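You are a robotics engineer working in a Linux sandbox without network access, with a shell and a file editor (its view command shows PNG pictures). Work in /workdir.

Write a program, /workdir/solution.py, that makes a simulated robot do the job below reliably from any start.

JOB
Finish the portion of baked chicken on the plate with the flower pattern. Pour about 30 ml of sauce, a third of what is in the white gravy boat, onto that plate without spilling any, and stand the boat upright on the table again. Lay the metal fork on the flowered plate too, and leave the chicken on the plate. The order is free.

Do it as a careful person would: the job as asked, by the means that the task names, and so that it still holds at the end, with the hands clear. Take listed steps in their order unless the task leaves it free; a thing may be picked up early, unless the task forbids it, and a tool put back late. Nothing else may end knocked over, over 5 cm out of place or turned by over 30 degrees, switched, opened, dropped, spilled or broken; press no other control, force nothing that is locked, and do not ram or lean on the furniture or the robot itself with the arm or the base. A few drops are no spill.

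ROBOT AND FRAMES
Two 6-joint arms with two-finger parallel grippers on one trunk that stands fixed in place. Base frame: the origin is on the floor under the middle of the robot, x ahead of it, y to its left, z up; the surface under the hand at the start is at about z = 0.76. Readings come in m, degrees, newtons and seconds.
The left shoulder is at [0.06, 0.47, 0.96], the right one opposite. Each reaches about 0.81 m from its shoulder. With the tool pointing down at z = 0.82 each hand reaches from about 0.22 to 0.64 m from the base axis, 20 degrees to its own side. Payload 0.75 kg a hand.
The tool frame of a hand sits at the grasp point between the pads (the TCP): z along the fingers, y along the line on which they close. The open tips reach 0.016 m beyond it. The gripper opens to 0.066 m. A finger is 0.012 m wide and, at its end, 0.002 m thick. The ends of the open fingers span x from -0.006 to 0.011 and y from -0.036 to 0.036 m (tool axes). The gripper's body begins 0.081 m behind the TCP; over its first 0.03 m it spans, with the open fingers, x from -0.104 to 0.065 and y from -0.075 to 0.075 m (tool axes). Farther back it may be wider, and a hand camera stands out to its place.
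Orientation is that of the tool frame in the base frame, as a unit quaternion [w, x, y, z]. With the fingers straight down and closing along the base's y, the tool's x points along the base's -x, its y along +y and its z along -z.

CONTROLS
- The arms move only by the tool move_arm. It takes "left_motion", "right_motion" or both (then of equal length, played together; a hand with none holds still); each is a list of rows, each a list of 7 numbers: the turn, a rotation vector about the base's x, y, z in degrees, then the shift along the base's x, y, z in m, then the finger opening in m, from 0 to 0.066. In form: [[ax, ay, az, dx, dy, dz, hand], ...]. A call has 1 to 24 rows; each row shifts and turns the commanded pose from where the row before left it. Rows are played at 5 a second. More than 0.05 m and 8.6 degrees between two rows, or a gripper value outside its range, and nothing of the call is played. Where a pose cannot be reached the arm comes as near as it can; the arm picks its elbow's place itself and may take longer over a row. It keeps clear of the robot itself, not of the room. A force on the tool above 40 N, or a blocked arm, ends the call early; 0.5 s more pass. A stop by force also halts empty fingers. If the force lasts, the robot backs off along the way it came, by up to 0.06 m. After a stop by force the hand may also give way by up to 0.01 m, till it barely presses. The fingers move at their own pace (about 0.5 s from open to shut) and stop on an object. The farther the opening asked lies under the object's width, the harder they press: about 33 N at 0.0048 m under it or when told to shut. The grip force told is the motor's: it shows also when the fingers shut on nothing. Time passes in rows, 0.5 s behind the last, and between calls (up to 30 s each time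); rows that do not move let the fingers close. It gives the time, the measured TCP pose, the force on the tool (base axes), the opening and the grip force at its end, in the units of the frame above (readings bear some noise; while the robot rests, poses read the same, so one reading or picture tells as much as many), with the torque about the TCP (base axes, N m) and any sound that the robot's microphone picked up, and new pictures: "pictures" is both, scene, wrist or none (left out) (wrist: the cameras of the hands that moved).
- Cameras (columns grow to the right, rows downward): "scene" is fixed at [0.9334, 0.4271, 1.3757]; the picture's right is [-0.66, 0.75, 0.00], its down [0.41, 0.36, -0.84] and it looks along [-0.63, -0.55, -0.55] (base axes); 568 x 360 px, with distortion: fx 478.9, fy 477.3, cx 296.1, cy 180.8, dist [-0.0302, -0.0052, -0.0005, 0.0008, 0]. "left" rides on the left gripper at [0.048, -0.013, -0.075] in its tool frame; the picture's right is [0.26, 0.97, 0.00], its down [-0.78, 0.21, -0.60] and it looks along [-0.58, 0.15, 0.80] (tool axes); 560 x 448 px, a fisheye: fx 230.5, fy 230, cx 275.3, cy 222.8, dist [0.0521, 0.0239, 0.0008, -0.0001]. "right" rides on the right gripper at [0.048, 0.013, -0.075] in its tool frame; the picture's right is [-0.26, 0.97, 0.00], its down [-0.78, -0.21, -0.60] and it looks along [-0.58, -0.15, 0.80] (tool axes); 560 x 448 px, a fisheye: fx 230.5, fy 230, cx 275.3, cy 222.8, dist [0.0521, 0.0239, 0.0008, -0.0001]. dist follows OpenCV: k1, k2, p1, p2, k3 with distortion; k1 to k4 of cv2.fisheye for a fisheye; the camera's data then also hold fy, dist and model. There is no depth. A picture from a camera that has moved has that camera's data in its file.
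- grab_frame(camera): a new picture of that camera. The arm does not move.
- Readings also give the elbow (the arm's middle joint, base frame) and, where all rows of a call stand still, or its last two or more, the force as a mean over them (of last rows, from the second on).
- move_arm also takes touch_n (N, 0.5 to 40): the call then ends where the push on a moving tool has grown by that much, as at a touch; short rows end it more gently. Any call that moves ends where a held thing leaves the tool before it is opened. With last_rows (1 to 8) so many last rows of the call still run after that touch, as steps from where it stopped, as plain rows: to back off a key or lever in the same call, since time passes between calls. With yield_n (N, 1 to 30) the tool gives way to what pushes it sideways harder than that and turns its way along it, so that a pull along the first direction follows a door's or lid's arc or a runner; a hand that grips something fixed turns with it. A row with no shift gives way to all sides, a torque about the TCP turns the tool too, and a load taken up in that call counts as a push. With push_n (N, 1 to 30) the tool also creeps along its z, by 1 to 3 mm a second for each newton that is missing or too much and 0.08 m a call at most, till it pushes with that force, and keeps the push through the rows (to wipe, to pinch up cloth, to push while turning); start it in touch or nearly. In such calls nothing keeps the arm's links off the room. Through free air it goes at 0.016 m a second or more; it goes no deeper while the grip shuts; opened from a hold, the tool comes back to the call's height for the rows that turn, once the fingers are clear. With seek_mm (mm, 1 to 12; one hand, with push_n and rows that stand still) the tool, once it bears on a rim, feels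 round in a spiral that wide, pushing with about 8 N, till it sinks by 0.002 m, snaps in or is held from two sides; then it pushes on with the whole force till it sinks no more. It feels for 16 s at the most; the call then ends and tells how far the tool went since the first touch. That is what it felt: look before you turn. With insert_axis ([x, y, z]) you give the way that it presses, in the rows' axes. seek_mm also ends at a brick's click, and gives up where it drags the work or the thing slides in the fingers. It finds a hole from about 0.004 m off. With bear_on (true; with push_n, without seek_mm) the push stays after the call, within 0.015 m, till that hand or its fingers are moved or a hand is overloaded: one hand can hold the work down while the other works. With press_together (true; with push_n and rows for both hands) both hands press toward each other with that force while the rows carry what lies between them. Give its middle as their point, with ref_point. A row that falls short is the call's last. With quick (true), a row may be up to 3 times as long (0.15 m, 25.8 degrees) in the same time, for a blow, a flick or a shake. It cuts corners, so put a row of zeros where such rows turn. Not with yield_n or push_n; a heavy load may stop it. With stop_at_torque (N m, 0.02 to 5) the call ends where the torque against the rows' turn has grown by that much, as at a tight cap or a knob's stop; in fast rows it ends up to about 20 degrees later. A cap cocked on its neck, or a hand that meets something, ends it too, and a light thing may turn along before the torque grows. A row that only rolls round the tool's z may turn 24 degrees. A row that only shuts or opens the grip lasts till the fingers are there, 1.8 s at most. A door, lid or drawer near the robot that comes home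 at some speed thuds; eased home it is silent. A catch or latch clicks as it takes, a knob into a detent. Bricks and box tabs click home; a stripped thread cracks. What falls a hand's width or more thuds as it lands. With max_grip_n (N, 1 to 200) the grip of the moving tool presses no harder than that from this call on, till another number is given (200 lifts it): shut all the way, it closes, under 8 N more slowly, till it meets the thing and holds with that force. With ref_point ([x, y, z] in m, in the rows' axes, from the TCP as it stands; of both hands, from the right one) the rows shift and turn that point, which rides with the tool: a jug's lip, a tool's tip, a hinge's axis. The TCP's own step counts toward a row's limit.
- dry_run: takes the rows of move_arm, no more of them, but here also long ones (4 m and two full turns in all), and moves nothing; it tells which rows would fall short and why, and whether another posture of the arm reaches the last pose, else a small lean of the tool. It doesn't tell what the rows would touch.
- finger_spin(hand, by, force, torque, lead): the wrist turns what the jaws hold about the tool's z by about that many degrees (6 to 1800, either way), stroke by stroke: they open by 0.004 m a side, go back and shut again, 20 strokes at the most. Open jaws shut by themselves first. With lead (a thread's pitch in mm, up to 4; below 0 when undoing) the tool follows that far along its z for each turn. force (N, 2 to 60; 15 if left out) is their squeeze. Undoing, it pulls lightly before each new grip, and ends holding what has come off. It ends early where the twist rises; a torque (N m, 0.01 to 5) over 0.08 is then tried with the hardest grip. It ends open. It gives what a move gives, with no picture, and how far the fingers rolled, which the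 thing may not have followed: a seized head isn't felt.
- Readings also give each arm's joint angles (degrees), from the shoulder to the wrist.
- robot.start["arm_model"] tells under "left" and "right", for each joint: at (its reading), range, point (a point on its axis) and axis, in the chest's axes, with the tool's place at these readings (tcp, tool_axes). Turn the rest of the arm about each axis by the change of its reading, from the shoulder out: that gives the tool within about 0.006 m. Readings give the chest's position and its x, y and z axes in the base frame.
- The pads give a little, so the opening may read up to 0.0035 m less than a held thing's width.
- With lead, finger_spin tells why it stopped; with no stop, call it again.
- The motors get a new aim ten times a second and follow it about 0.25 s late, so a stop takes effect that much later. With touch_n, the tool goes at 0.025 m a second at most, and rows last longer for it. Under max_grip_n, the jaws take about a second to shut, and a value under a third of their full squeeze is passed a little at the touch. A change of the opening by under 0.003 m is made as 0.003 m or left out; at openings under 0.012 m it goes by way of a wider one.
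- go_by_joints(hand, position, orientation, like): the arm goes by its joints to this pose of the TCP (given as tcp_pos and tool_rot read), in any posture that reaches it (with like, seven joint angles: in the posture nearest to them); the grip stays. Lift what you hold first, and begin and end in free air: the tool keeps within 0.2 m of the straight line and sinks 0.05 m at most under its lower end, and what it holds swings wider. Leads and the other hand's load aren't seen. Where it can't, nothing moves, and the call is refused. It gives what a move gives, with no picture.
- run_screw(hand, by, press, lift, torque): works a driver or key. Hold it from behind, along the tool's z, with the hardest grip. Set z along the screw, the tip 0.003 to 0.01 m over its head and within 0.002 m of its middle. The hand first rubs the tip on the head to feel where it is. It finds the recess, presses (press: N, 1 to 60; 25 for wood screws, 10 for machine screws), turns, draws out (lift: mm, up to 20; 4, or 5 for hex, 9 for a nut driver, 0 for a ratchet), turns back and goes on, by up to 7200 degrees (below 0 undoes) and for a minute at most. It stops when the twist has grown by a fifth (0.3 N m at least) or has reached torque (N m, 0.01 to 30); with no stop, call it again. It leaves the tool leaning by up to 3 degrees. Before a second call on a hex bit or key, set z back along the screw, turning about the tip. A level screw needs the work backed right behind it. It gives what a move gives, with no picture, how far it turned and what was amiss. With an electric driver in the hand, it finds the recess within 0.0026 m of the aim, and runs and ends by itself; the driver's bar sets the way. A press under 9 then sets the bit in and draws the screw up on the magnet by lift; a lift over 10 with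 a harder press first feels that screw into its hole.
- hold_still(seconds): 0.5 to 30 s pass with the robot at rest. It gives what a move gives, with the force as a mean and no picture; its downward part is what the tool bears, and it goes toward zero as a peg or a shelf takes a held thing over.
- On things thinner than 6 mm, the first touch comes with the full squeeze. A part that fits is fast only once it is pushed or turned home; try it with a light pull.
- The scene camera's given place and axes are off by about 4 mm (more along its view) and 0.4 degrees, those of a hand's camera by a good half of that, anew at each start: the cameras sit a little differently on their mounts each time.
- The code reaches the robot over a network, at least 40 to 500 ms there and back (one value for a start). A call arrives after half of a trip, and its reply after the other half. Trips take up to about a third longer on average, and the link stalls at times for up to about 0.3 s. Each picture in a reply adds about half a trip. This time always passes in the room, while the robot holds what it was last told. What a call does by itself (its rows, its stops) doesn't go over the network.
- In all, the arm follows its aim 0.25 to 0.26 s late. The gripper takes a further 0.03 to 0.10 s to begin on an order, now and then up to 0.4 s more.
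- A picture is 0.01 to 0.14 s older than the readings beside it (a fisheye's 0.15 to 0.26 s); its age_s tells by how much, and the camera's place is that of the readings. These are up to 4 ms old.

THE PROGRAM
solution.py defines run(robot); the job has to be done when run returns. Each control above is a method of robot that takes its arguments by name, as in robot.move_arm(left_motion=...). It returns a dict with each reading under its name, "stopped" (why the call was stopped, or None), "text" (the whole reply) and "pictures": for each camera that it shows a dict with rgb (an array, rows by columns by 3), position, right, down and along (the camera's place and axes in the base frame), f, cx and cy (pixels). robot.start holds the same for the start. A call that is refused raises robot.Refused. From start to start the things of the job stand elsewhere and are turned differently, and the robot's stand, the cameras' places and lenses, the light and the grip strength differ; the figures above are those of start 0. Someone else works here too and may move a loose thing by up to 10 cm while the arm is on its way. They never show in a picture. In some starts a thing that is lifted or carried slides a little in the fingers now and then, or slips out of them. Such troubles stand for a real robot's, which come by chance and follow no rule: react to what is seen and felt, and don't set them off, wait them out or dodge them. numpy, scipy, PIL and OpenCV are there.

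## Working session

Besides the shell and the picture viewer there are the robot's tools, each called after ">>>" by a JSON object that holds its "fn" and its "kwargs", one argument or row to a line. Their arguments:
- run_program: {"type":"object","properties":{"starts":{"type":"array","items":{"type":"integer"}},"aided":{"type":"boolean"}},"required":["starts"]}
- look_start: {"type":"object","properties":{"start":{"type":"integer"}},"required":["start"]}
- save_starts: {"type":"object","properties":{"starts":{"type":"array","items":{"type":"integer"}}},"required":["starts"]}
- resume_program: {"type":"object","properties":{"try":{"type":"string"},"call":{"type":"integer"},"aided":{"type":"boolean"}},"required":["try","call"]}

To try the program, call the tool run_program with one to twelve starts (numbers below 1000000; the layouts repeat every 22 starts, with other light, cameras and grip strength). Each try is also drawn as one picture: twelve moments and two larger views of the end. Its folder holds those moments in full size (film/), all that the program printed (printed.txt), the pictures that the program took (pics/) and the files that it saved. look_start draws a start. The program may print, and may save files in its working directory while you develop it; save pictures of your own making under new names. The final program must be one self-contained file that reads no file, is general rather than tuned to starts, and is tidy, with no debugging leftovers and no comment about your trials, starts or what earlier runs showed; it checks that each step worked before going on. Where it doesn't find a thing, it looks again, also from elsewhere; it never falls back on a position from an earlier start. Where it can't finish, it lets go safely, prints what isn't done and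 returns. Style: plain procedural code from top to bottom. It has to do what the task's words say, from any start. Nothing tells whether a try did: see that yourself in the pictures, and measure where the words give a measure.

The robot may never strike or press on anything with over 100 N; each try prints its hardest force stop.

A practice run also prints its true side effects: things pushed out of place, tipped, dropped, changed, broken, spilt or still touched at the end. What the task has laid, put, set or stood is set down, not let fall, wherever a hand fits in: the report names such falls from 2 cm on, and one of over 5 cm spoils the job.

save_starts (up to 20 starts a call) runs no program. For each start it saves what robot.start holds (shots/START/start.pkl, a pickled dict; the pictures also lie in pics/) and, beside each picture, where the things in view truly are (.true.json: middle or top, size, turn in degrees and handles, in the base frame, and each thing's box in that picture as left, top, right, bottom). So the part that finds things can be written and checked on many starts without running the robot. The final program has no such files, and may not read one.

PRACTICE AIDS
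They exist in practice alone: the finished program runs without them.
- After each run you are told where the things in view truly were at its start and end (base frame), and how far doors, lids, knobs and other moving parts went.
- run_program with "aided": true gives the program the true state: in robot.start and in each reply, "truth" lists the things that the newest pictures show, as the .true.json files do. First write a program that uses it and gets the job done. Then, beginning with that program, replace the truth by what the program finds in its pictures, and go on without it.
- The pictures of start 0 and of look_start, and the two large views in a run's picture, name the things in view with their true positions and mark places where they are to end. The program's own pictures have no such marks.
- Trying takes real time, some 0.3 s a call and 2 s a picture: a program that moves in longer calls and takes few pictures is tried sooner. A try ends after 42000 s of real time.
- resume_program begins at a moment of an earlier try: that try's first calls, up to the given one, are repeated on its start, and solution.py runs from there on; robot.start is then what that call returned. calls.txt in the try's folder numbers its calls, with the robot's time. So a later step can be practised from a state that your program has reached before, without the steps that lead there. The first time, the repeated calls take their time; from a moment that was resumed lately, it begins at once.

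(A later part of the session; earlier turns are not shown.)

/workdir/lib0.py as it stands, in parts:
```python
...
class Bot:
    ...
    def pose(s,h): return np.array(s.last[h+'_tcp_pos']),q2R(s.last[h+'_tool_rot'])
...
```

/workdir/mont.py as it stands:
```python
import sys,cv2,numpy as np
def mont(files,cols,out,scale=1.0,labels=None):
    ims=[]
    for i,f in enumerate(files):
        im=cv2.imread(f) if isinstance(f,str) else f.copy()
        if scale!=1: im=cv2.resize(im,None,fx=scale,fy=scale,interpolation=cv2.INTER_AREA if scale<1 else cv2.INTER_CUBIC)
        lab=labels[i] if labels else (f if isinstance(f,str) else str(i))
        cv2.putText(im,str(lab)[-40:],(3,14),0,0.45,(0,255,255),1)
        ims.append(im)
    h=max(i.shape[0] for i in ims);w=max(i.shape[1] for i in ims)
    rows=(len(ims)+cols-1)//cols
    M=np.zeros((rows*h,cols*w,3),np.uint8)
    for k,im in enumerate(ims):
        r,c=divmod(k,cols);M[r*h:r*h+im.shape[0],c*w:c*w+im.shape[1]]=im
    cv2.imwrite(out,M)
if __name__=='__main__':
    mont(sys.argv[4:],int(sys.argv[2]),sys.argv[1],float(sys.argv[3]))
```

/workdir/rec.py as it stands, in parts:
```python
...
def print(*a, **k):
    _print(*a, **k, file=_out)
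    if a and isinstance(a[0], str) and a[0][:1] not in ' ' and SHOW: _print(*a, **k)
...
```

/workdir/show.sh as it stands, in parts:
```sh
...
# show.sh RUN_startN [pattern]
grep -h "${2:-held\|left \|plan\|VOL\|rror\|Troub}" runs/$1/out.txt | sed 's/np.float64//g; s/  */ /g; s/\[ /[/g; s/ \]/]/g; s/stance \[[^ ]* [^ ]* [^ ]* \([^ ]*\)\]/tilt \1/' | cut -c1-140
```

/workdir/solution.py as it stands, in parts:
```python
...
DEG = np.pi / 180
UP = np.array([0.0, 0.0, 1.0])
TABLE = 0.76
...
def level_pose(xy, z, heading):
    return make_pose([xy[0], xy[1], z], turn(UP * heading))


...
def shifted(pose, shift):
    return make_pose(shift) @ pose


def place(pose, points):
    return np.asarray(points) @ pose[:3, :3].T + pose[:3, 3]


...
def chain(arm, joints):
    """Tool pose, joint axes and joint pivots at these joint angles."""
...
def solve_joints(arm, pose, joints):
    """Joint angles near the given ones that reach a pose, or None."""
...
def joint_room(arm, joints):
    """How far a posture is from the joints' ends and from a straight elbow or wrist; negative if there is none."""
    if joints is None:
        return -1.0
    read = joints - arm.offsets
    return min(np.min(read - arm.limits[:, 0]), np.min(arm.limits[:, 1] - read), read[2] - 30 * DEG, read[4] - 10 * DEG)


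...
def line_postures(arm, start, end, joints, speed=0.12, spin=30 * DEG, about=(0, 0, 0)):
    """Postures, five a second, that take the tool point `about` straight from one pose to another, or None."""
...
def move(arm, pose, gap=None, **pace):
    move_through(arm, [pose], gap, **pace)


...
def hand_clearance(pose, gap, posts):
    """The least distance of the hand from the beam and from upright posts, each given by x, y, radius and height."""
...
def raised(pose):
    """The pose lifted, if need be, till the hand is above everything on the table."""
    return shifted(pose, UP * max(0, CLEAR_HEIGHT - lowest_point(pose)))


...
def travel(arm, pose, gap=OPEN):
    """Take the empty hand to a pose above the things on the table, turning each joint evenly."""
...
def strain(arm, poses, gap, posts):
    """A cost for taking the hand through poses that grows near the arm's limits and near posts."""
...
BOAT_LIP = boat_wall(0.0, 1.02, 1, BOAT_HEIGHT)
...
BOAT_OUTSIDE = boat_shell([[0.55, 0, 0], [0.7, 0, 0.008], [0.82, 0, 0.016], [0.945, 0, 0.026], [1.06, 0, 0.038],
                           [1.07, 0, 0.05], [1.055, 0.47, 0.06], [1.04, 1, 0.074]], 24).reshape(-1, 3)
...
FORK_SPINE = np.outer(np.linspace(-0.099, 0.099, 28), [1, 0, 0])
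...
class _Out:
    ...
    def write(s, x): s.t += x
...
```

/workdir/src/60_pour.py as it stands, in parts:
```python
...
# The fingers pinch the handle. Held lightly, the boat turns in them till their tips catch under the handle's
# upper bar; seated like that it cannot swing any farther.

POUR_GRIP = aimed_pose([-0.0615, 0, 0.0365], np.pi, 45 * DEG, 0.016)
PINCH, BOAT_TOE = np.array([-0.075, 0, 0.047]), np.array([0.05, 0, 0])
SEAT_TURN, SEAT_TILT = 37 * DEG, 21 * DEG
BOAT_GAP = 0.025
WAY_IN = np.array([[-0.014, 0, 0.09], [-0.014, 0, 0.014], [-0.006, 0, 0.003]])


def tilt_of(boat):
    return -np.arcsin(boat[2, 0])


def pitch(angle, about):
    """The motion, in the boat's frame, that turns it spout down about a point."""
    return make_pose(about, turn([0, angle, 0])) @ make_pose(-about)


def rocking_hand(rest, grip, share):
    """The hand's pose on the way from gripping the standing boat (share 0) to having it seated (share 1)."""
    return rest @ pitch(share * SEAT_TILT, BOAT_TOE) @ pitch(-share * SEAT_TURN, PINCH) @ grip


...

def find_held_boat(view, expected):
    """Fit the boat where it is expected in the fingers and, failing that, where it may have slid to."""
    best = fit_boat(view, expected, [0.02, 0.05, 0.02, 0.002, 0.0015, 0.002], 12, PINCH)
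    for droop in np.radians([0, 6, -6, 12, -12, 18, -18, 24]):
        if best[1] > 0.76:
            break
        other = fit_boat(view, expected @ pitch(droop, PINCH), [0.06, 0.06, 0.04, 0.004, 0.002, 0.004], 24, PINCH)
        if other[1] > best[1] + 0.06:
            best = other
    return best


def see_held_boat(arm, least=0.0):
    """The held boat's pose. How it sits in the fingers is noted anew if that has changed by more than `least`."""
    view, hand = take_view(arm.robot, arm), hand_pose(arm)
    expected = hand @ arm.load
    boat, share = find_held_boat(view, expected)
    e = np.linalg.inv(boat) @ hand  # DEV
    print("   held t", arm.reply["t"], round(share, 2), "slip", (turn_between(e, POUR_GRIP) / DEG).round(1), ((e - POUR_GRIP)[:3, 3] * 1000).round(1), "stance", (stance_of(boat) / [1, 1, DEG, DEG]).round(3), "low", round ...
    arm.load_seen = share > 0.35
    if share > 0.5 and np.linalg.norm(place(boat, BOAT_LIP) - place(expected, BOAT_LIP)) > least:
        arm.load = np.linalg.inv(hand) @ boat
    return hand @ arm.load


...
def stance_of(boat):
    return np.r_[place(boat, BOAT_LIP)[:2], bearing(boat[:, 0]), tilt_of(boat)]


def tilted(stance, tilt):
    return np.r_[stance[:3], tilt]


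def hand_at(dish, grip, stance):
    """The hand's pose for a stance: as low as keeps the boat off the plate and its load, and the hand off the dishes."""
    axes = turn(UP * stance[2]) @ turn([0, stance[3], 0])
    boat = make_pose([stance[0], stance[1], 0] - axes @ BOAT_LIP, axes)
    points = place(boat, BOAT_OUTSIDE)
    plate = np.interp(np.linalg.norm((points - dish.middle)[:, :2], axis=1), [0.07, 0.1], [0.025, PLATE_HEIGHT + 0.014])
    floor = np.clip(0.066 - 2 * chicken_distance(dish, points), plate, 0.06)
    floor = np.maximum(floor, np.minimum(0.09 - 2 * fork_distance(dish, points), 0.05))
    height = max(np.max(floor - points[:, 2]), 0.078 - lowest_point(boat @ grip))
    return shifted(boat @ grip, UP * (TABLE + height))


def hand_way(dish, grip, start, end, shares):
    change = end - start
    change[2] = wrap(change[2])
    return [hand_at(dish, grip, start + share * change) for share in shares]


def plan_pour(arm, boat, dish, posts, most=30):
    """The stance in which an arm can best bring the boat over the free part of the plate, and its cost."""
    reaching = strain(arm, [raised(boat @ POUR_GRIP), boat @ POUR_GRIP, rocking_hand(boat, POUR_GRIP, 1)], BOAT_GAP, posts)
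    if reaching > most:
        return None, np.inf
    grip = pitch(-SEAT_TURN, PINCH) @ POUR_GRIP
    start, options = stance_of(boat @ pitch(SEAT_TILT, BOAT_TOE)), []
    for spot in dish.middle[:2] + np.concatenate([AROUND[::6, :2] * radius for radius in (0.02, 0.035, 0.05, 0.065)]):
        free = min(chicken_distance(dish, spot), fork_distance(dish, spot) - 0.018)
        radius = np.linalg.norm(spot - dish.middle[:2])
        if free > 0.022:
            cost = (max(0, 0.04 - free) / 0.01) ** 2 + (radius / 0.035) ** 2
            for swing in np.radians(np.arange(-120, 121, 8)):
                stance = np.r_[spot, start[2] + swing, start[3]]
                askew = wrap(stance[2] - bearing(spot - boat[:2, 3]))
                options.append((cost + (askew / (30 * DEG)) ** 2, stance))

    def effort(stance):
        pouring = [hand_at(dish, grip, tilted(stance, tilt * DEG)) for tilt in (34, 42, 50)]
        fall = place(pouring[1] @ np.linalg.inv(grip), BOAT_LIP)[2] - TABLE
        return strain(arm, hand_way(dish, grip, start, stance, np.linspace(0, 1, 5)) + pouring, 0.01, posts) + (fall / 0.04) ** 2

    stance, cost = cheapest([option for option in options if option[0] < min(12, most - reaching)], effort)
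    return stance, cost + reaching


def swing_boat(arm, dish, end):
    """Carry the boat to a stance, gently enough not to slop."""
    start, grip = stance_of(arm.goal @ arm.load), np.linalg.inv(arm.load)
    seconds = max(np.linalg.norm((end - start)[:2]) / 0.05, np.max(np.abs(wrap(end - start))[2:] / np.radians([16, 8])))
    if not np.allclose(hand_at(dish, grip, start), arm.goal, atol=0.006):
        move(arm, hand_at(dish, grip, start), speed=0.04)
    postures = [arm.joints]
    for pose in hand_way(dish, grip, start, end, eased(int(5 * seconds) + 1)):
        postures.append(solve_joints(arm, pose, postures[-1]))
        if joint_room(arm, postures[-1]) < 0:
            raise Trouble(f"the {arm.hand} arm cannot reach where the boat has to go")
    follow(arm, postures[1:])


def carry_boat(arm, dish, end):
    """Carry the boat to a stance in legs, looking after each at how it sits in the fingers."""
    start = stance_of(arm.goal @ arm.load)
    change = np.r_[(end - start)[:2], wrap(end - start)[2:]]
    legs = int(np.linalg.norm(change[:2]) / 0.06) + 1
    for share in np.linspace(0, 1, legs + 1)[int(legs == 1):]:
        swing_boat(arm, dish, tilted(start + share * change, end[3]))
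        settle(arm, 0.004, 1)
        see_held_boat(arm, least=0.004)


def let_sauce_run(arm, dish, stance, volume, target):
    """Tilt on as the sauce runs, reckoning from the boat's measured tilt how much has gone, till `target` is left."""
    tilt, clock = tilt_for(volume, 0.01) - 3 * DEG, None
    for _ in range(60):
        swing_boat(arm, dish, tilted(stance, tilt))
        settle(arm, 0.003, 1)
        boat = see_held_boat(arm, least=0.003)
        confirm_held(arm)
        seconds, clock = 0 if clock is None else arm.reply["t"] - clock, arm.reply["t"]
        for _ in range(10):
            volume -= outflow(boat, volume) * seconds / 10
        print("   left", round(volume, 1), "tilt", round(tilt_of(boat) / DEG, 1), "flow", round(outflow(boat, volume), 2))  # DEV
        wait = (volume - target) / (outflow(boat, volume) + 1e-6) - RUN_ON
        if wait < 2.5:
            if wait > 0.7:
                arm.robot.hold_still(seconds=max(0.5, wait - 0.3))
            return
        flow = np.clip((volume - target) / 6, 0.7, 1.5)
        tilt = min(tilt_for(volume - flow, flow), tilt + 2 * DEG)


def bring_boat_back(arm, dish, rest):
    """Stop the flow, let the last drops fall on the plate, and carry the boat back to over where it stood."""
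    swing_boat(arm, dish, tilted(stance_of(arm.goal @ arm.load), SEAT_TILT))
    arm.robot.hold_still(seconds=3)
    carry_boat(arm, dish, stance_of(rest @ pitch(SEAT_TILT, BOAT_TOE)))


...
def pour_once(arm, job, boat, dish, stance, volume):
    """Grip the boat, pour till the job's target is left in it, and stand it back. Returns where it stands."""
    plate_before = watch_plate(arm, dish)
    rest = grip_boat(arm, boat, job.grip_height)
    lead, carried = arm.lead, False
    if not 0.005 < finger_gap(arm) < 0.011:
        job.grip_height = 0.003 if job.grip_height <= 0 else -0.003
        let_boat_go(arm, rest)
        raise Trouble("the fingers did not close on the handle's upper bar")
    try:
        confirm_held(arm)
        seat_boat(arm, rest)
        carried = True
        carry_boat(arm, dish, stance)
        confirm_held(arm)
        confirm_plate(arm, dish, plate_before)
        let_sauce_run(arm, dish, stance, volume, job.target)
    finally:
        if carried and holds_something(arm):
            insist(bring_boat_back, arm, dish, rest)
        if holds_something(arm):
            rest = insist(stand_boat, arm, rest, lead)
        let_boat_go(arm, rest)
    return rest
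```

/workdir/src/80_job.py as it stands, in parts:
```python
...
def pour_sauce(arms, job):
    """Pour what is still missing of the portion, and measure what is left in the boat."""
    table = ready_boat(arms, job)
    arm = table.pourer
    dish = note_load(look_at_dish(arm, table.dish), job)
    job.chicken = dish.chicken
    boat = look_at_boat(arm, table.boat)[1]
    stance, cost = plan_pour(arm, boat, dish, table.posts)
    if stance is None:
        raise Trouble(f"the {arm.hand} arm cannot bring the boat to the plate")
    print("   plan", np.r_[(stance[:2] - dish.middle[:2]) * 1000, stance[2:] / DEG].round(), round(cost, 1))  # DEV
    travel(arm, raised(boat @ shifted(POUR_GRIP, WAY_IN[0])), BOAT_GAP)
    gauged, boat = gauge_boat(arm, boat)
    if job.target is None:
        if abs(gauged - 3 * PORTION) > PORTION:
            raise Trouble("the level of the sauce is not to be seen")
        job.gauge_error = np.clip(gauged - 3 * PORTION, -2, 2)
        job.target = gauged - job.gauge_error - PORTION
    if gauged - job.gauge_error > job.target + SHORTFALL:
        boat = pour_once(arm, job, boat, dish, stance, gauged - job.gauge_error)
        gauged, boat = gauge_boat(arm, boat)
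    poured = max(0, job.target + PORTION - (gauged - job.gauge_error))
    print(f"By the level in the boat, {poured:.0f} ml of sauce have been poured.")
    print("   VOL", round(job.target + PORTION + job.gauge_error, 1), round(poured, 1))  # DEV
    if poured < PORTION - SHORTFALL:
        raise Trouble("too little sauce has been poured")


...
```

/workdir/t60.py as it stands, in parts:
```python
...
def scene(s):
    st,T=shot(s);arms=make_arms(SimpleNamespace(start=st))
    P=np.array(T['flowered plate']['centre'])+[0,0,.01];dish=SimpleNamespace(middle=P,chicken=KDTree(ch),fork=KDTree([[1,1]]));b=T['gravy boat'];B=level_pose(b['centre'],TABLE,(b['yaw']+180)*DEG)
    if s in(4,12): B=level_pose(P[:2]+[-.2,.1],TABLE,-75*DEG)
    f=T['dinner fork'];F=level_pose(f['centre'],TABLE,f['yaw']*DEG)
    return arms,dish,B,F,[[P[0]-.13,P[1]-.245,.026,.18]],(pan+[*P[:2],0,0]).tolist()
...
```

```bash
cd /workdir; python3 - <<'E'
from dev import *
import glob
I=[];L=[]
for d in sorted(glob.glob('runs/022_*')):
    f=sorted(glob.glob(d+'/film/*'))
    im=cv2.imread(f[-1]) if 'end' not in ''.join(f) else cv2.imread([x for x in f if 'end' not in x][-1])
    if not I: print(f, im.shape)
    I.append(im);L.append(d[-3:])
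mont(I,4,'v/a.png',0.85,L)
E
```

```text
['runs/022_start100/film/00_0s.png', 'runs/022_start100/film/01_18s.png', 'runs/022_start100/film/02_37s.png', 'runs/022_start100/film/03_62s.png', 'runs/022_start100/film/04_113s.png', 'runs/022_start100/film/05_147s.png', 'runs/022_start100/film/06_172s.png', 'runs/022_start100/film/07_221s.png', 'runs/022_start100/film/08_269s.png', 'runs/022_start100/film/09_317s.png', 'runs/022_start100/film/10_366s.png', 'runs/022_start100/film/11_438s.png'] (400, 640, 3)
```

View /workdir/v/a.png

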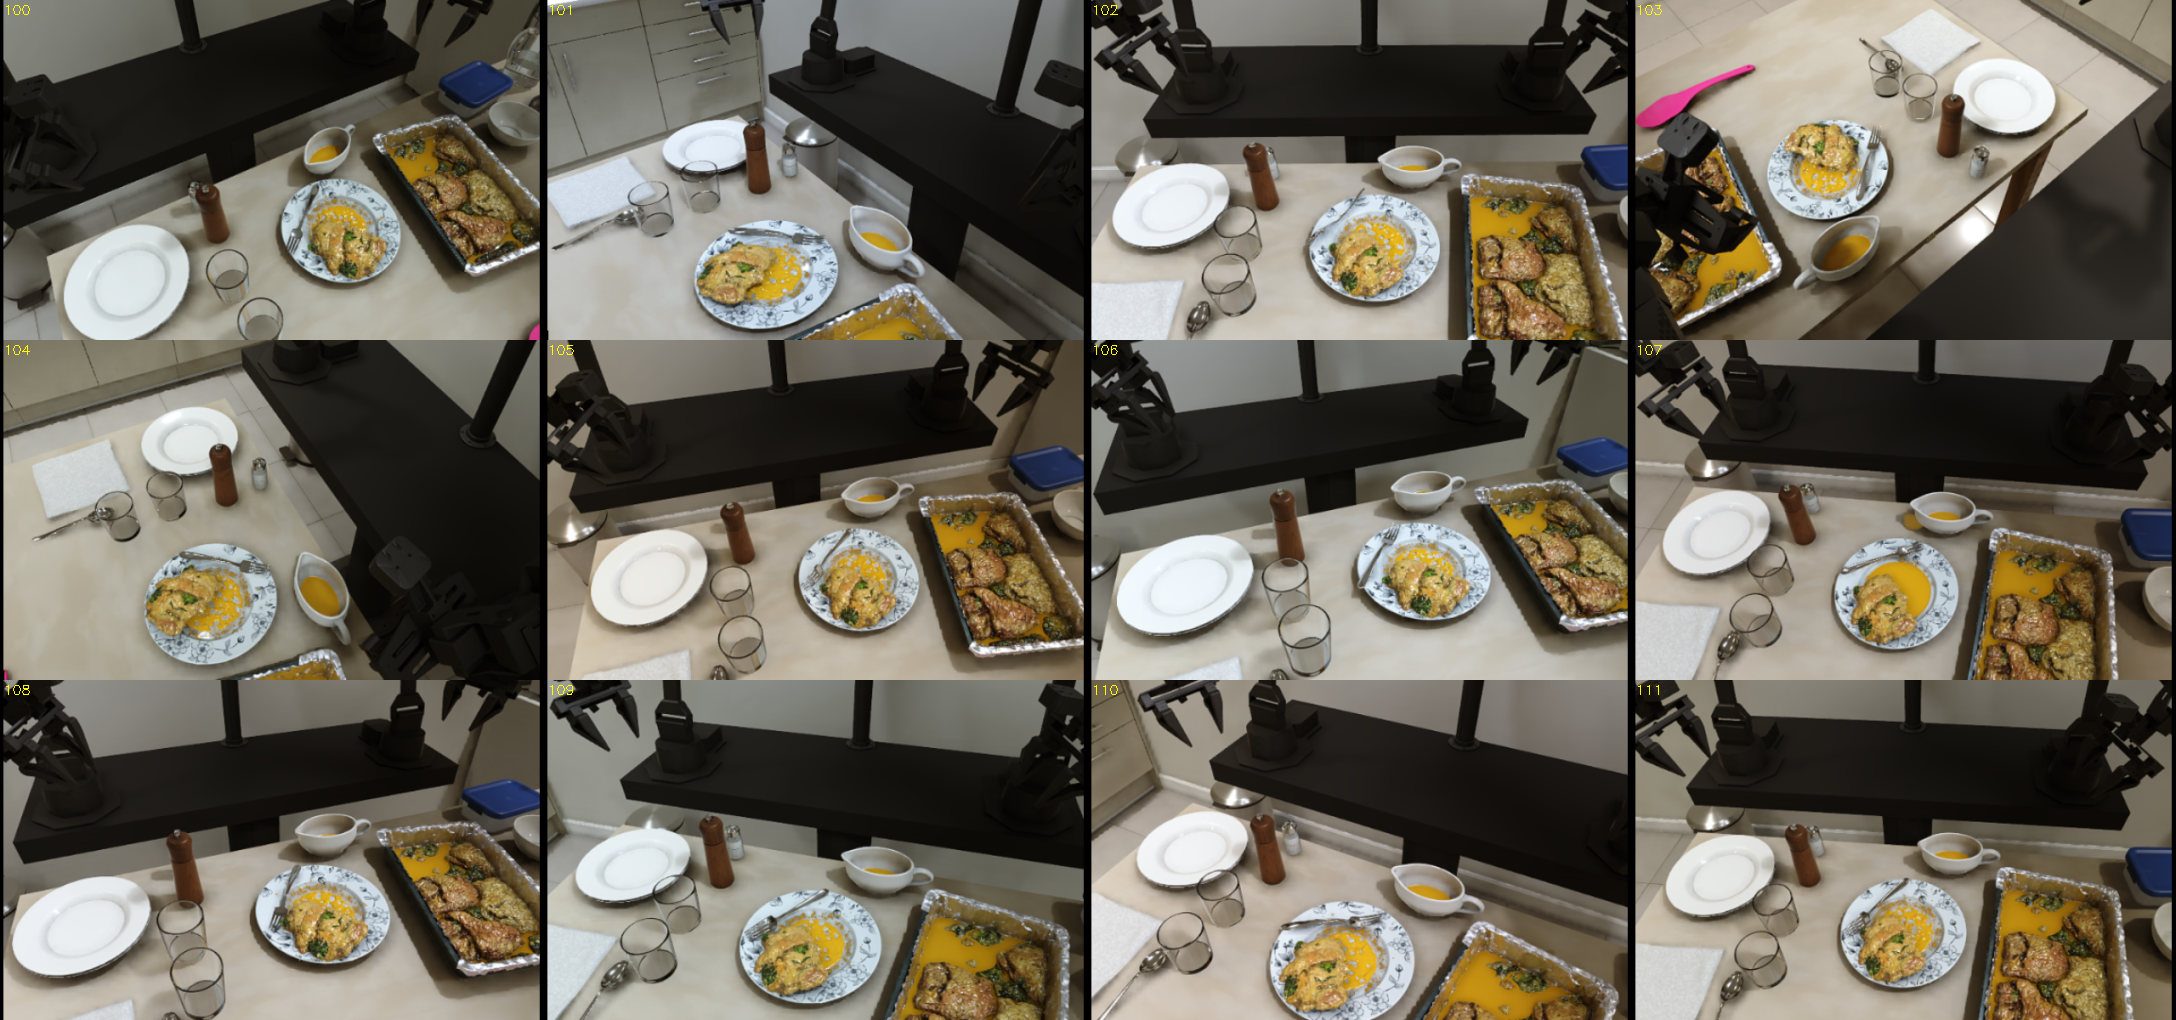

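```bash
cd /workdir; for r in 012 015 019 020 021 022; do echo $r first $(stat -c %y runs/${r}_*/out.txt | sort | head -1 | cut -c6-19) last $(stat -c %y runs/${r}_*/out.txt | sort | tail -1 | cut -c6-19) dirs $(stat -c '%w|%z' runs/${r}_* | sort | sed -n '1p;$p' | cut -c12-19,36,48-55) film $(stat -c %z runs/${r}_*/film.png | sort | sed -n '1p;$p' | cut -c12-19) n=$(ls -d runs/${r}_* | wc -l); done; grep -v "plate 0\|mill\|^   fork 0\|boat 0\|pourer" runs/022_start108/out.txt | sed -n '/== lay_fork/,/== pour/p' | cut -c1-170 | head -50; for s in runs/022_*; do echo -n "${s: -3}: "; grep "VOL\|on plate" $s/out.txt | tail -3 | cut -c1-24 | tr '\n' ' '; echo; done
```

```text
012 first 12-31 05:46:07 last 12-31 06:13:10 dirs 05:33:07|05:53:27 05:33:07|06:12:56 film 05:53:27 06:16:16 n=3
015 first 12-31 12:16:04 last 12-31 12:25:01 dirs 11:40:24|12:28:23 11:40:25|12:17:43 film 12:17:43 12:28:23 n=3
019 first 12-31 15:14:59 last 12-31 17:16:27 dirs 15:11:01|16:20:47 15:11:05|15:45:55 film 15:15:20 17:18:52 n=5
020 first 12-31 20:31:26 last 01-01 00:51:49 dirs 18:45:21|21:03:15 18:45:22|20:51:07 film 20:34:51 00:57:46 n=4
021 first 01-01 01:53:21 last 01-01 03:00:59 dirs 01:41:33|02:23:15 01:42:49|02:11:11 film 01:53:40 03:02:01 n=12
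022 first 01-01 04:19:37 last 01-01 05:22:55 dirs 03:30:54|05:20:44 03:31:52|05:24:33 film 04:20:28 05:26:17 n=12
   == lay_fork 36.9 61.1
   fork plan right 13.4 (array([-0.015, -0.003,  0.007]), array([ 24., -27.]), array([-0.057, -0.067]), np.float64(0.038))
   near fork 0.49 3 -2
   near fork 0.28 -1 2
   at [-0.2 -0.5  1.6] [-0.  -0.1  0.5]
   gap 0.0
   laid [-0.8 -2.3 -2.8] 0.0 [ 0.4179 -0.1807  0.76  ]
Interrupted: the fingers did not close on the fork's handle.
   == lay_fork 36.9 118.4
   fork plan right 7.6 (array([-0.015, -0.003,  0.004]), array([ 12., -16.]), array([-0.064, -0.054]), np.float64(0.038))
   near fork 0.51 0 -2
   near fork 0.47 3 -2
Interrupted: the right arm was stopped: stopped in row 2 (right hand): the force on the tool passed its limit at 47 N (the readings are from after the stop); the commande
   == lay_fork 36.9 191.3
   fork plan right 7.3 (array([-0.03 , -0.002,  0.004]), array([ 12., -16.]), array([-0.064, -0.054]), np.float64(0.038))
   near fork 0.45 0 -5
   near fork 0.48 1 2
   at [ 3.8  5.7 11.8] [ 1.1 -1.1  0.3]
   gap 0.0
   laid [ 4.2  5.7 10. ] 0.0 [ 0.4713 -0.1457  0.76  ]
Interrupted: the fingers did not close on the fork's handle.
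   == lay_fork 36.9 267.7
   fork plan right 7.3 (array([0.005, 0.   , 0.003]), array([0., 0.]), array([-0.057, -0.067]), np.float64(0.038))
   near fork 0.55 -1 1
   near fork 0.44 -1 1
   at [ 0.4 -0.1 -1.5] [ 0.1  0.1 -0. ]
   gap 0.0051
   laid [-1.5 -0.1  3.1] 0.0051 [ 0.472  -0.0643  0.7843]
   == pour_sauce 36.9 374.1
   == lay_fork 520.3 381.6
   == clear_hands 529.7 536.8
100:    on plate 0.87 0.095 [    VOL 90.2 29.7    on plate 0.81 0.085 [ 
101:    on plate 0.78 0.084 [    VOL 90.2 31.1    on plate 0.75 0.082 [ 
102:    on plate 0.77 0.094 [    VOL 89.3 28.2    on plate 0.81 0.098 [ 
103:    on plate 0.78 0.093 [    VOL 89.3 29.4    on plate 0.89 0.09 [- 
104:    on plate 0.69 0.087 [    VOL 89.7 29.1    on plate 0.68 0.089 [ 
105:    on plate 0.97 0.091 [    VOL 90.4 28.4    on plate 0.98 0.085 [ 
106:    on plate 0.85 0.091 [    VOL 88.0 28.0    on plate 0.84 0.088 [ 
107:    on plate 0.97 0.082 [    VOL 91.5 57.7    on plate 0.95 0.08 [- 
108:    on plate 0.76 0.087 [    VOL 90.3 27.7    on plate 0.7 0.09 [-0 
109:    on plate 0.94 0.092 [    VOL 88.6 30.1    on plate 1.01 0.083 [ 
110:    on plate 0.99 0.086 [    VOL 90.8 29.3    on plate 0.99 0.08 [- 
111:    on plate 0.99 0.091 [    VOL 90.9 28.5    on plate 1.04 0.083 [ 
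```

```bash
cd /workdir; cp solution.py solution_run022.py; rm -rf src_bak4; cp -r src src_bak4
python3 - <<'E'
def sub(f,a,b):
    s=open(f).read(); assert s.count(a)==1,(f,a,s.count(a)); open(f,'w').write(s.replace(a,b))
P='src/60_pour.py'
sub(P,"# upper bar; seated like that it cannot swing any farther.","# upper bar; seated like that it does not readily swing any farther.")
sub(P,"BOAT_GAP = 0.025\n","BOAT_GAP = 0.025\n")
sub(P,'''def find_held_boat(view, expected):
    """Fit the boat where it is expected in the fingers and, failing that, where it may have slid to."""''',
'''def find_held_boat(view, expected, hanging):
    """Fit the boat where it is expected in the fingers or else where it may have slid to; hanging, it can only sag."""''')
sub(P,"np.radians([0, 6, -6, 12, -12, 18, -18, 24]):","np.radians([0, 6, 12, 18, 24] if hanging else [0, 6, -6, 12, -12, 18, -18, 24]):")
sub(P,'''def see_held_boat(arm, least=0.0):
    """The held boat's pose. How it sits in the fingers is noted anew if that has changed by more than `least`."""''',
'''def see_held_boat(arm, hanging=False):
    """The held boat's pose. How it sits in the fingers is noted anew; while it hangs, only if that clearly changed."""''')
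sub(P,"find_held_boat(view, expected)\n    e =","find_held_boat(view, expected, hanging)\n    e =")
sub(P,"place(expected, BOAT_LIP)) > least:","place(expected, BOAT_LIP)) > 0.003 * hanging:")
sub(P,"see_held_boat(arm, least=0.004)","see_held_boat(arm, hanging=True)")
sub(P,"see_held_boat(arm, least=0.003)","see_held_boat(arm, hanging=True)")
sub(P,"def tilt_of(boat):","def tilt_of(boat):")
sub(P,'''    grip = pitch(-SEAT_TURN, PINCH) @ POUR_GRIP
    start, options = stance_of(boat @ pitch(SEAT_TILT, BOAT_TOE)), []
''','''    grip, start, options = seated_grip(), seated_stance(boat), []
''')
sub(P,'''def hand_at(dish, grip, stance):''','''def seated_grip():
    return pitch(-SEAT_TURN, PINCH) @ POUR_GRIP


def seated_stance(rest):
    return stance_of(rest @ pitch(SEAT_TILT, BOAT_TOE))


def hand_at(dish, grip, stance):''')
sub(P,"carry_boat(arm, dish, stance_of(rest @ pitch(SEAT_TILT, BOAT_TOE)))","carry_boat(arm, dish, seated_stance(rest))")
sub(P,'''def swing_boat(arm, dish, end):''','''def carrying_stance(arm, boat, dish, posts, stance):
    """The stance tilted back as far as the arm has room for, so that no sauce runs out if the boat sags on its way."""
    for tilt in np.radians([11, 14, 17]):
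        way = hand_way(dish, seated_grip(), tilted(seated_stance(boat), tilt), tilted(stance, tilt), np.linspace(0, 1, 5))
        if strain(arm, way, 0.01, posts) < 4:
            return tilted(stance, tilt)
    return stance


def lift_boat(arm, dish, tilt):
    """Raise the boat to its carrying height, tilting it back as it leaves the table."""
    stance = tilted(stance_of(arm.goal @ arm.load), tilt)
    move(arm, hand_at(dish, np.linalg.inv(arm.load), stance), speed=0.04, spin=8 * DEG)


def swing_boat(arm, dish, end):''')
sub(P,"        carried = True\n","        carried = True\n        lift_boat(arm, dish, stance[3])\n")
J='src/80_job.py'
sub(J,"    travel(arm, raised(boat @ shifted(POUR_GRIP","    stance = carrying_stance(arm, boat, dish, table.posts, stance)\n    travel(arm, raised(boat @ shifted(POUR_GRIP")
E
cat > t66.py <<'E'
exec(open('t60.py').read().split("if __name__")[0])
for s in map(int,sys.argv[1:]):
    arms,dish,B,F,mill,panp=scene(s);a=arms[0];posts=mill+panp
    dish.fork=KDTree(place(level_pose([-.057,-.062],0,-45*DEG),FORK_SPINE)[:,:2])
    stn,c=plan_pour(a,B,dish,posts);st=carrying_stance(a,B,dish,posts,stn);g_=seated_grip()
    W=hand_way(dish,g_,tilted(seated_stance(B),st[3]),st,np.linspace(0,1,5))+hand_way(dish,g_,st,tilted(st,34*DEG),np.linspace(0,1,5))
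    J=[solve_joints(a,p,a.home) for p in W]
    low=[place(p@np.linalg.inv(g_),BOAT_OUTSIDE)[:,2].min()-TABLE for p in W]
    p0=shifted(rocking_hand(B,POUR_GRIP,1),UP*.014);mid=[chain(a,j)[0] for j in line_postures(a,p0,W[0],solve_joints(a,p0,a.home),speed=.04,spin=8*DEG)]
    print(s,round(c,1),round(st[3]/DEG),'room',round(min(joint_room(a,j) for j in J)/DEG),'J3',round(min(j[2] for j in J)/DEG),'clear',round(min(hand_clearance(p,.01,posts) for p in W)*1000),'lift',[round(hand_clearance(p,.01,posts)*1000) for p in [p0]+mid],'low',(np.array(low)[[0,4,9]]*1000).round(),flush=True)
E
(python3 t66.py 0 1 2 3 4 5 6 7 8 9 10 > a.txt &); python3 t66.py 11 12 13 14 15 16 17 18 19 20 21 > b.txt; sleep 2; grep -hv "^  " a.txt b.txt
cat > build.py <<'E'
import glob,re
s=''.join(l for f in sorted(glob.glob('src/*.py')) for l in open(f) if not l.rstrip().endswith('# DEV'))
s=re.sub(r'\n{4,}','\n\n\n',s).rstrip()+'\n'
open('final.py','w').write(s)
L=s.split('\n');print(len(L),'lines; longest',max(map(len,L)),'over 120:',sum(len(l)>120 for l in L))
import ast,builtins
t=ast.parse(s);names=[n.id for n in ast.walk(t) if isinstance(n,ast.Name) and isinstance(n.ctx,ast.Load)]
top=[n.name for n in t.body if isinstance(n,(ast.FunctionDef,ast.ClassDef))]+[x.id for n in t.body if isinstance(n,ast.Assign) for g in n.targets for x in ast.walk(g) if isinstance(x,ast.Name)]+[(a.asname or a.name) for n in t.body if isinstance(n,(ast.Import,ast.ImportFrom)) for a in n.names]
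print('unused',[n for n in top if n not in names],'twice',{n for n in top if top.count(n)>1})
for f in t.body:
    if isinstance(f,ast.FunctionDef):
        st={n.id for n in ast.walk(f) if isinstance(n,ast.Name) and isinstance(n.ctx,ast.Store)}|{a.arg for n in ast.walk(f) if isinstance(n,ast.arguments) for a in n.args+[x for x in (n.vararg,n.kwarg) if x]}|{n.name for n in ast.walk(f) if isinstance(n,(ast.FunctionDef,ast.ExceptHandler))}
        ld={n.id for n in ast.walk(f) if isinstance(n,ast.Name) and isinstance(n.ctx,ast.Load)}
        u=ld-st-set(top)-set(dir(builtins));x=st-ld-{f.name,'_',None}
        if u or x: print(f.name,'undefined',u,'unused',x)
E
python3 build.py; awk 'length>120 {print NR": "length}' final.py | tr '\n' ' '; grep -n "print\|truth\|DEV" final.py | cut -c1-120
```

```text
81
0 6.3 11 room 19 J3 114 clear 25 lift [34, 36, 37, 40, 42, 44, 47, 48] low [80. 80. 35.]
1 6.1 11 room 15 J3 124 clear 32 lift [34, 36, 37, 40, 42, 44, 47, 48] low [80. 80. 36.]
2 6.1 11 room 15 J3 124 clear 32 lift [34, 36, 37, 40, 42, 44, 47, 48] low [80. 80. 36.]
3 5.5 11 room 19 J3 128 clear 35 lift [34, 36, 37, 40, 42, 44, 47, 48] low [80. 80. 36.]
4 5.7 11 room 16 J3 123 clear 31 lift [57, 58, 60, 63, 66, 69, 72, 74] low [80. 80. 35.]
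5 5.7 11 room 17 J3 114 clear 35 lift [34, 36, 37, 40, 42, 44, 47, 48] low [80. 80. 36.]
6 5.7 11 room 17 J3 114 clear 35 lift [34, 36, 37, 40, 42, 44, 47, 48] low [80. 80. 36.]
7 6.3 11 room 19 J3 114 clear 25 lift [34, 36, 37, 40, 42, 44, 47, 48] low [80. 80. 35.]
8 6.7 11 room 15 J3 107 clear 25 lift [34, 36, 37, 40, 42, 44, 47, 48] low [80. 80. 35.]
9 5.7 11 room 17 J3 114 clear 35 lift [34, 36, 37, 40, 42, 44, 47, 48] low [80. 80. 36.]
10 6.1 11 room 15 J3 124 clear 32 lift [34, 36, 37, 40, 42, 44, 47, 48] low [80. 80. 36.]
81
11 6.1 11 room 15 J3 124 clear 32 lift [34, 36, 37, 40, 42, 44, 47, 48] low [80. 80. 36.]
12 5.7 11 room 16 J3 123 clear 31 lift [57, 58, 60, 63, 66, 69, 72, 74] low [80. 80. 35.]
13 5.7 11 room 17 J3 114 clear 35 lift [34, 36, 37, 40, 42, 44, 47, 48] low [80. 80. 36.]
14 6.3 11 room 19 J3 114 clear 25 lift [34, 36, 37, 40, 42, 44, 47, 48] low [80. 80. 35.]
15 5.4 11 room 17 J3 136 clear 48 lift [34, 36, 37, 40, 42, 44, 47, 48] low [80. 80. 35.]
16 5.5 11 room 19 J3 128 clear 35 lift [34, 36, 37, 40, 42, 44, 47, 48] low [80. 80. 36.]
17 6.1 11 room 15 J3 124 clear 32 lift [34, 36, 37, 40, 42, 44, 47, 48] low [80. 80. 36.]
18 5.7 11 room 17 J3 114 clear 35 lift [34, 36, 37, 40, 42, 44, 47, 48] low [80. 80. 36.]
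19 6.3 11 room 19 J3 114 clear 25 lift [34, 36, 37, 40, 42, 44, 47, 48] low [80. 80. 35.]
20 6.3 11 room 19 J3 114 clear 25 lift [34, 36, 37, 40, 42, 44, 47, 48] low [80. 80. 35.]
21 6.1 11 room 15 J3 124 clear 32 lift [34, 36, 37, 40, 42, 44, 47, 48] low [80. 80. 36.]
1705 lines; longest 135 over 120: 20
unused [] twice set()
calibrate_arms undefined set() unused {'job'}
pour_sauce undefined set() unused {'cost'}
clear_hands undefined set() unused {'job'}
292: 122 403: 124 602: 127 1054: 121 1073: 123 1090: 129 1099: 122 1232: 121 1265: 135 1285: 126 1289: 123 1290: 132 1316: 121 1323: 123 1325: 127 1442: 130 1510: 123 1524: 127 1533: 123 1537: 121 1169:            print(f"Going on after this: {trouble}.")
1659:    print(f"By the level in the boat, {poured:.0f} ml of sauce have been poured.")
1687:            print(f"Interrupted: {trouble}.")
1700:        print("Not done: the sauce is not on the plate as asked.")
1702:        print("Not done: the fork is not on the plate.")
1704:        print("Not done: the hands are not clear.")
```

```bash
cd /workdir; for s in runs/020_* runs/021_* runs/019_*; do echo ${s:5} $(grep -m1 "held t" $s/out.txt | sed 's/.*gap//; s/true.*//') "|" $(grep "held t" $s/out.txt | sed 's/.*slip \[//; s/\].*//' | awk '$2>30 {printf "%d\n", $2}' | uniq | head -12 | tr '\n' ' '); done; awk 'length>120 {print FILENAME": "$0}' src/*.py | grep -v "# DEV"
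```

```text
020_start11 0.0079 26.6 | 37 36 37 36 37
020_start12 0.0086 20.3 | 37 51 48 46 45 43 44 45 51 0
020_start3 0.0078 33.6 | 35
020_start4 0.0087 32.8 | 36 37 36 37 36 37 36 37 36 37 36 37
021_start22 0.0082 24.2 | 35 36 35 36
021_start25 0.0078 32.8 | 35 36
021_start26 Interrupted: the right arm was stopped: stopped in row 5 (right hand): the held thing left the tool; the commanded pose is now the measured one. | 0 36
021_start27 0.0081 32.5 | 37 41
021_start29 0.0078 32.6 | 35 44 45 46
021_start30 0.008 33.5 | 35 37
021_start31 0.0082 24.0 | 35
021_start34 0.0082 26.7 | 36
021_start35 0.0081 25.8 | 35
021_start37 0.0081 25.2 | 36 37
021_start38 0.0077 30.2 | 35
021_start42 0.0078 32.9 | 35
019_start10 0.0082 33.0 | 38
019_start11 0.0078 25.9 | 35 36 35
019_start3 0.0076 33.0 | 35
019_start6 0.0077 33.1 | 35
019_start7 0.008 24.7 | 35 33 34 35 34 35 34 35
src/20_arm.py:     """Take the hand up till it is above everything on the table; at the end inward too, if the elbow would straighten."""
src/30_cam.py:                            warmth=warmth, white=light - 1.5 * warmth, sauce=(rgb[..., 0] - rgb[..., 2]) / (rgb[..., 0] + 3),
src/42_cal.py:     change, _, share = fit_outline(own, -np.log(view.rgb.max(2) + 15), lambda _: (lambda c: place(nudge(c), points), tangents),
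src/60_pour.py:     """The hand's pose for a stance: as low as keeps the boat off the plate and its load, and the hand off the dishes."""
src/60_pour.py:     reaching = strain(arm, [raised(boat @ POUR_GRIP), boat @ POUR_GRIP, rocking_hand(boat, POUR_GRIP, 1)], BOAT_GAP, posts)
src/60_pour.py:         return strain(arm, hand_way(dish, grip, start, stance, np.linspace(0, 1, 5)) + pouring, 0.01, posts) + (fall / 0.04) ** 2
src/60_pour.py:         way = hand_way(dish, seated_grip(), tilted(seated_stance(boat), tilt), tilted(stance, tilt), np.linspace(0, 1, 5))
src/70_fork.py:     coarse = np.abs(light - local_median(light, table, 35)) + 2 * np.maximum(local_median(warmth, table, 35) - warmth, 0)
src/70_fork.py:     shifts = np.stack(np.meshgrid(np.arange(-slack, slack + 0.001, 0.0025), np.linspace(-0.012, 0.012, 25), [0]), -1).reshape(-1, 1, 3)
src/70_fork.py:     """The likeliest pose of a fork beside the plate, wholly in sight with like, plain ground on both sides; and its score."""
src/70_fork.py:     head, flanks = np.arange(0.038, 0.09, 0.0025), fork_lines(np.arange(-0.07, 0.07, 0.004), (-1, 1), (0.01, 0.016, 0.022))
src/70_fork.py:     halves = [(fork_lines(head, side * np.array([0.45, 0.65, 0.85])), fork_lines(head, [side], (0.005, 0.009))) for side in (-1, 1)]
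src/70_fork.py:     fingers = cv2.morphologyEx(1.0 * (top.light < np.median(top.light[on_plate]) - 0.9), cv2.MORPH_OPEN, np.ones((3, 3)))
src/70_fork.py:     china = cv2.morphologyEx(1.0 * (bare_china(earlier, before) & bare_china(dish, top)), cv2.MORPH_CLOSE, np.ones((3, 3)))
src/70_fork.py:     darker = cv2.erode(cv2.GaussianBlur(before.light, (0, 0), 0.8), np.ones((3, 3))) - cv2.GaussianBlur(top.light, (0, 0), 0.8)
src/70_fork.py:             cost += strain(arm, [raised(fork @ grip)] + [shifted(fork @ grip, UP * up) for up in (0.1, 0.05, 0)], FORK_GAP, posts)
src/75_turn.py:     return way + [level_pose(middle, TABLE, bearing(boat[:, 0]) + share * swing) @ bowl for share in np.linspace(0, 1, 19)]
src/75_turn.py:     for radius, side, swing in product((0.21, 0.222), np.radians(np.arange(-36, 37, 6)), np.radians(np.arange(-195, 196, 15))):
src/75_turn.py:                 cost += (max(0, 0.24 - np.linalg.norm((middle - fork[:3, 3])[:2])) / 0.015) ** 2 + (swing / np.pi) ** 2 * 3
src/75_turn.py:         return min(((strain(arm, way_down(arm, boat @ grip) + [pose @ grip for pose in way], BOAT_GAP, posts), arm, grip)
```

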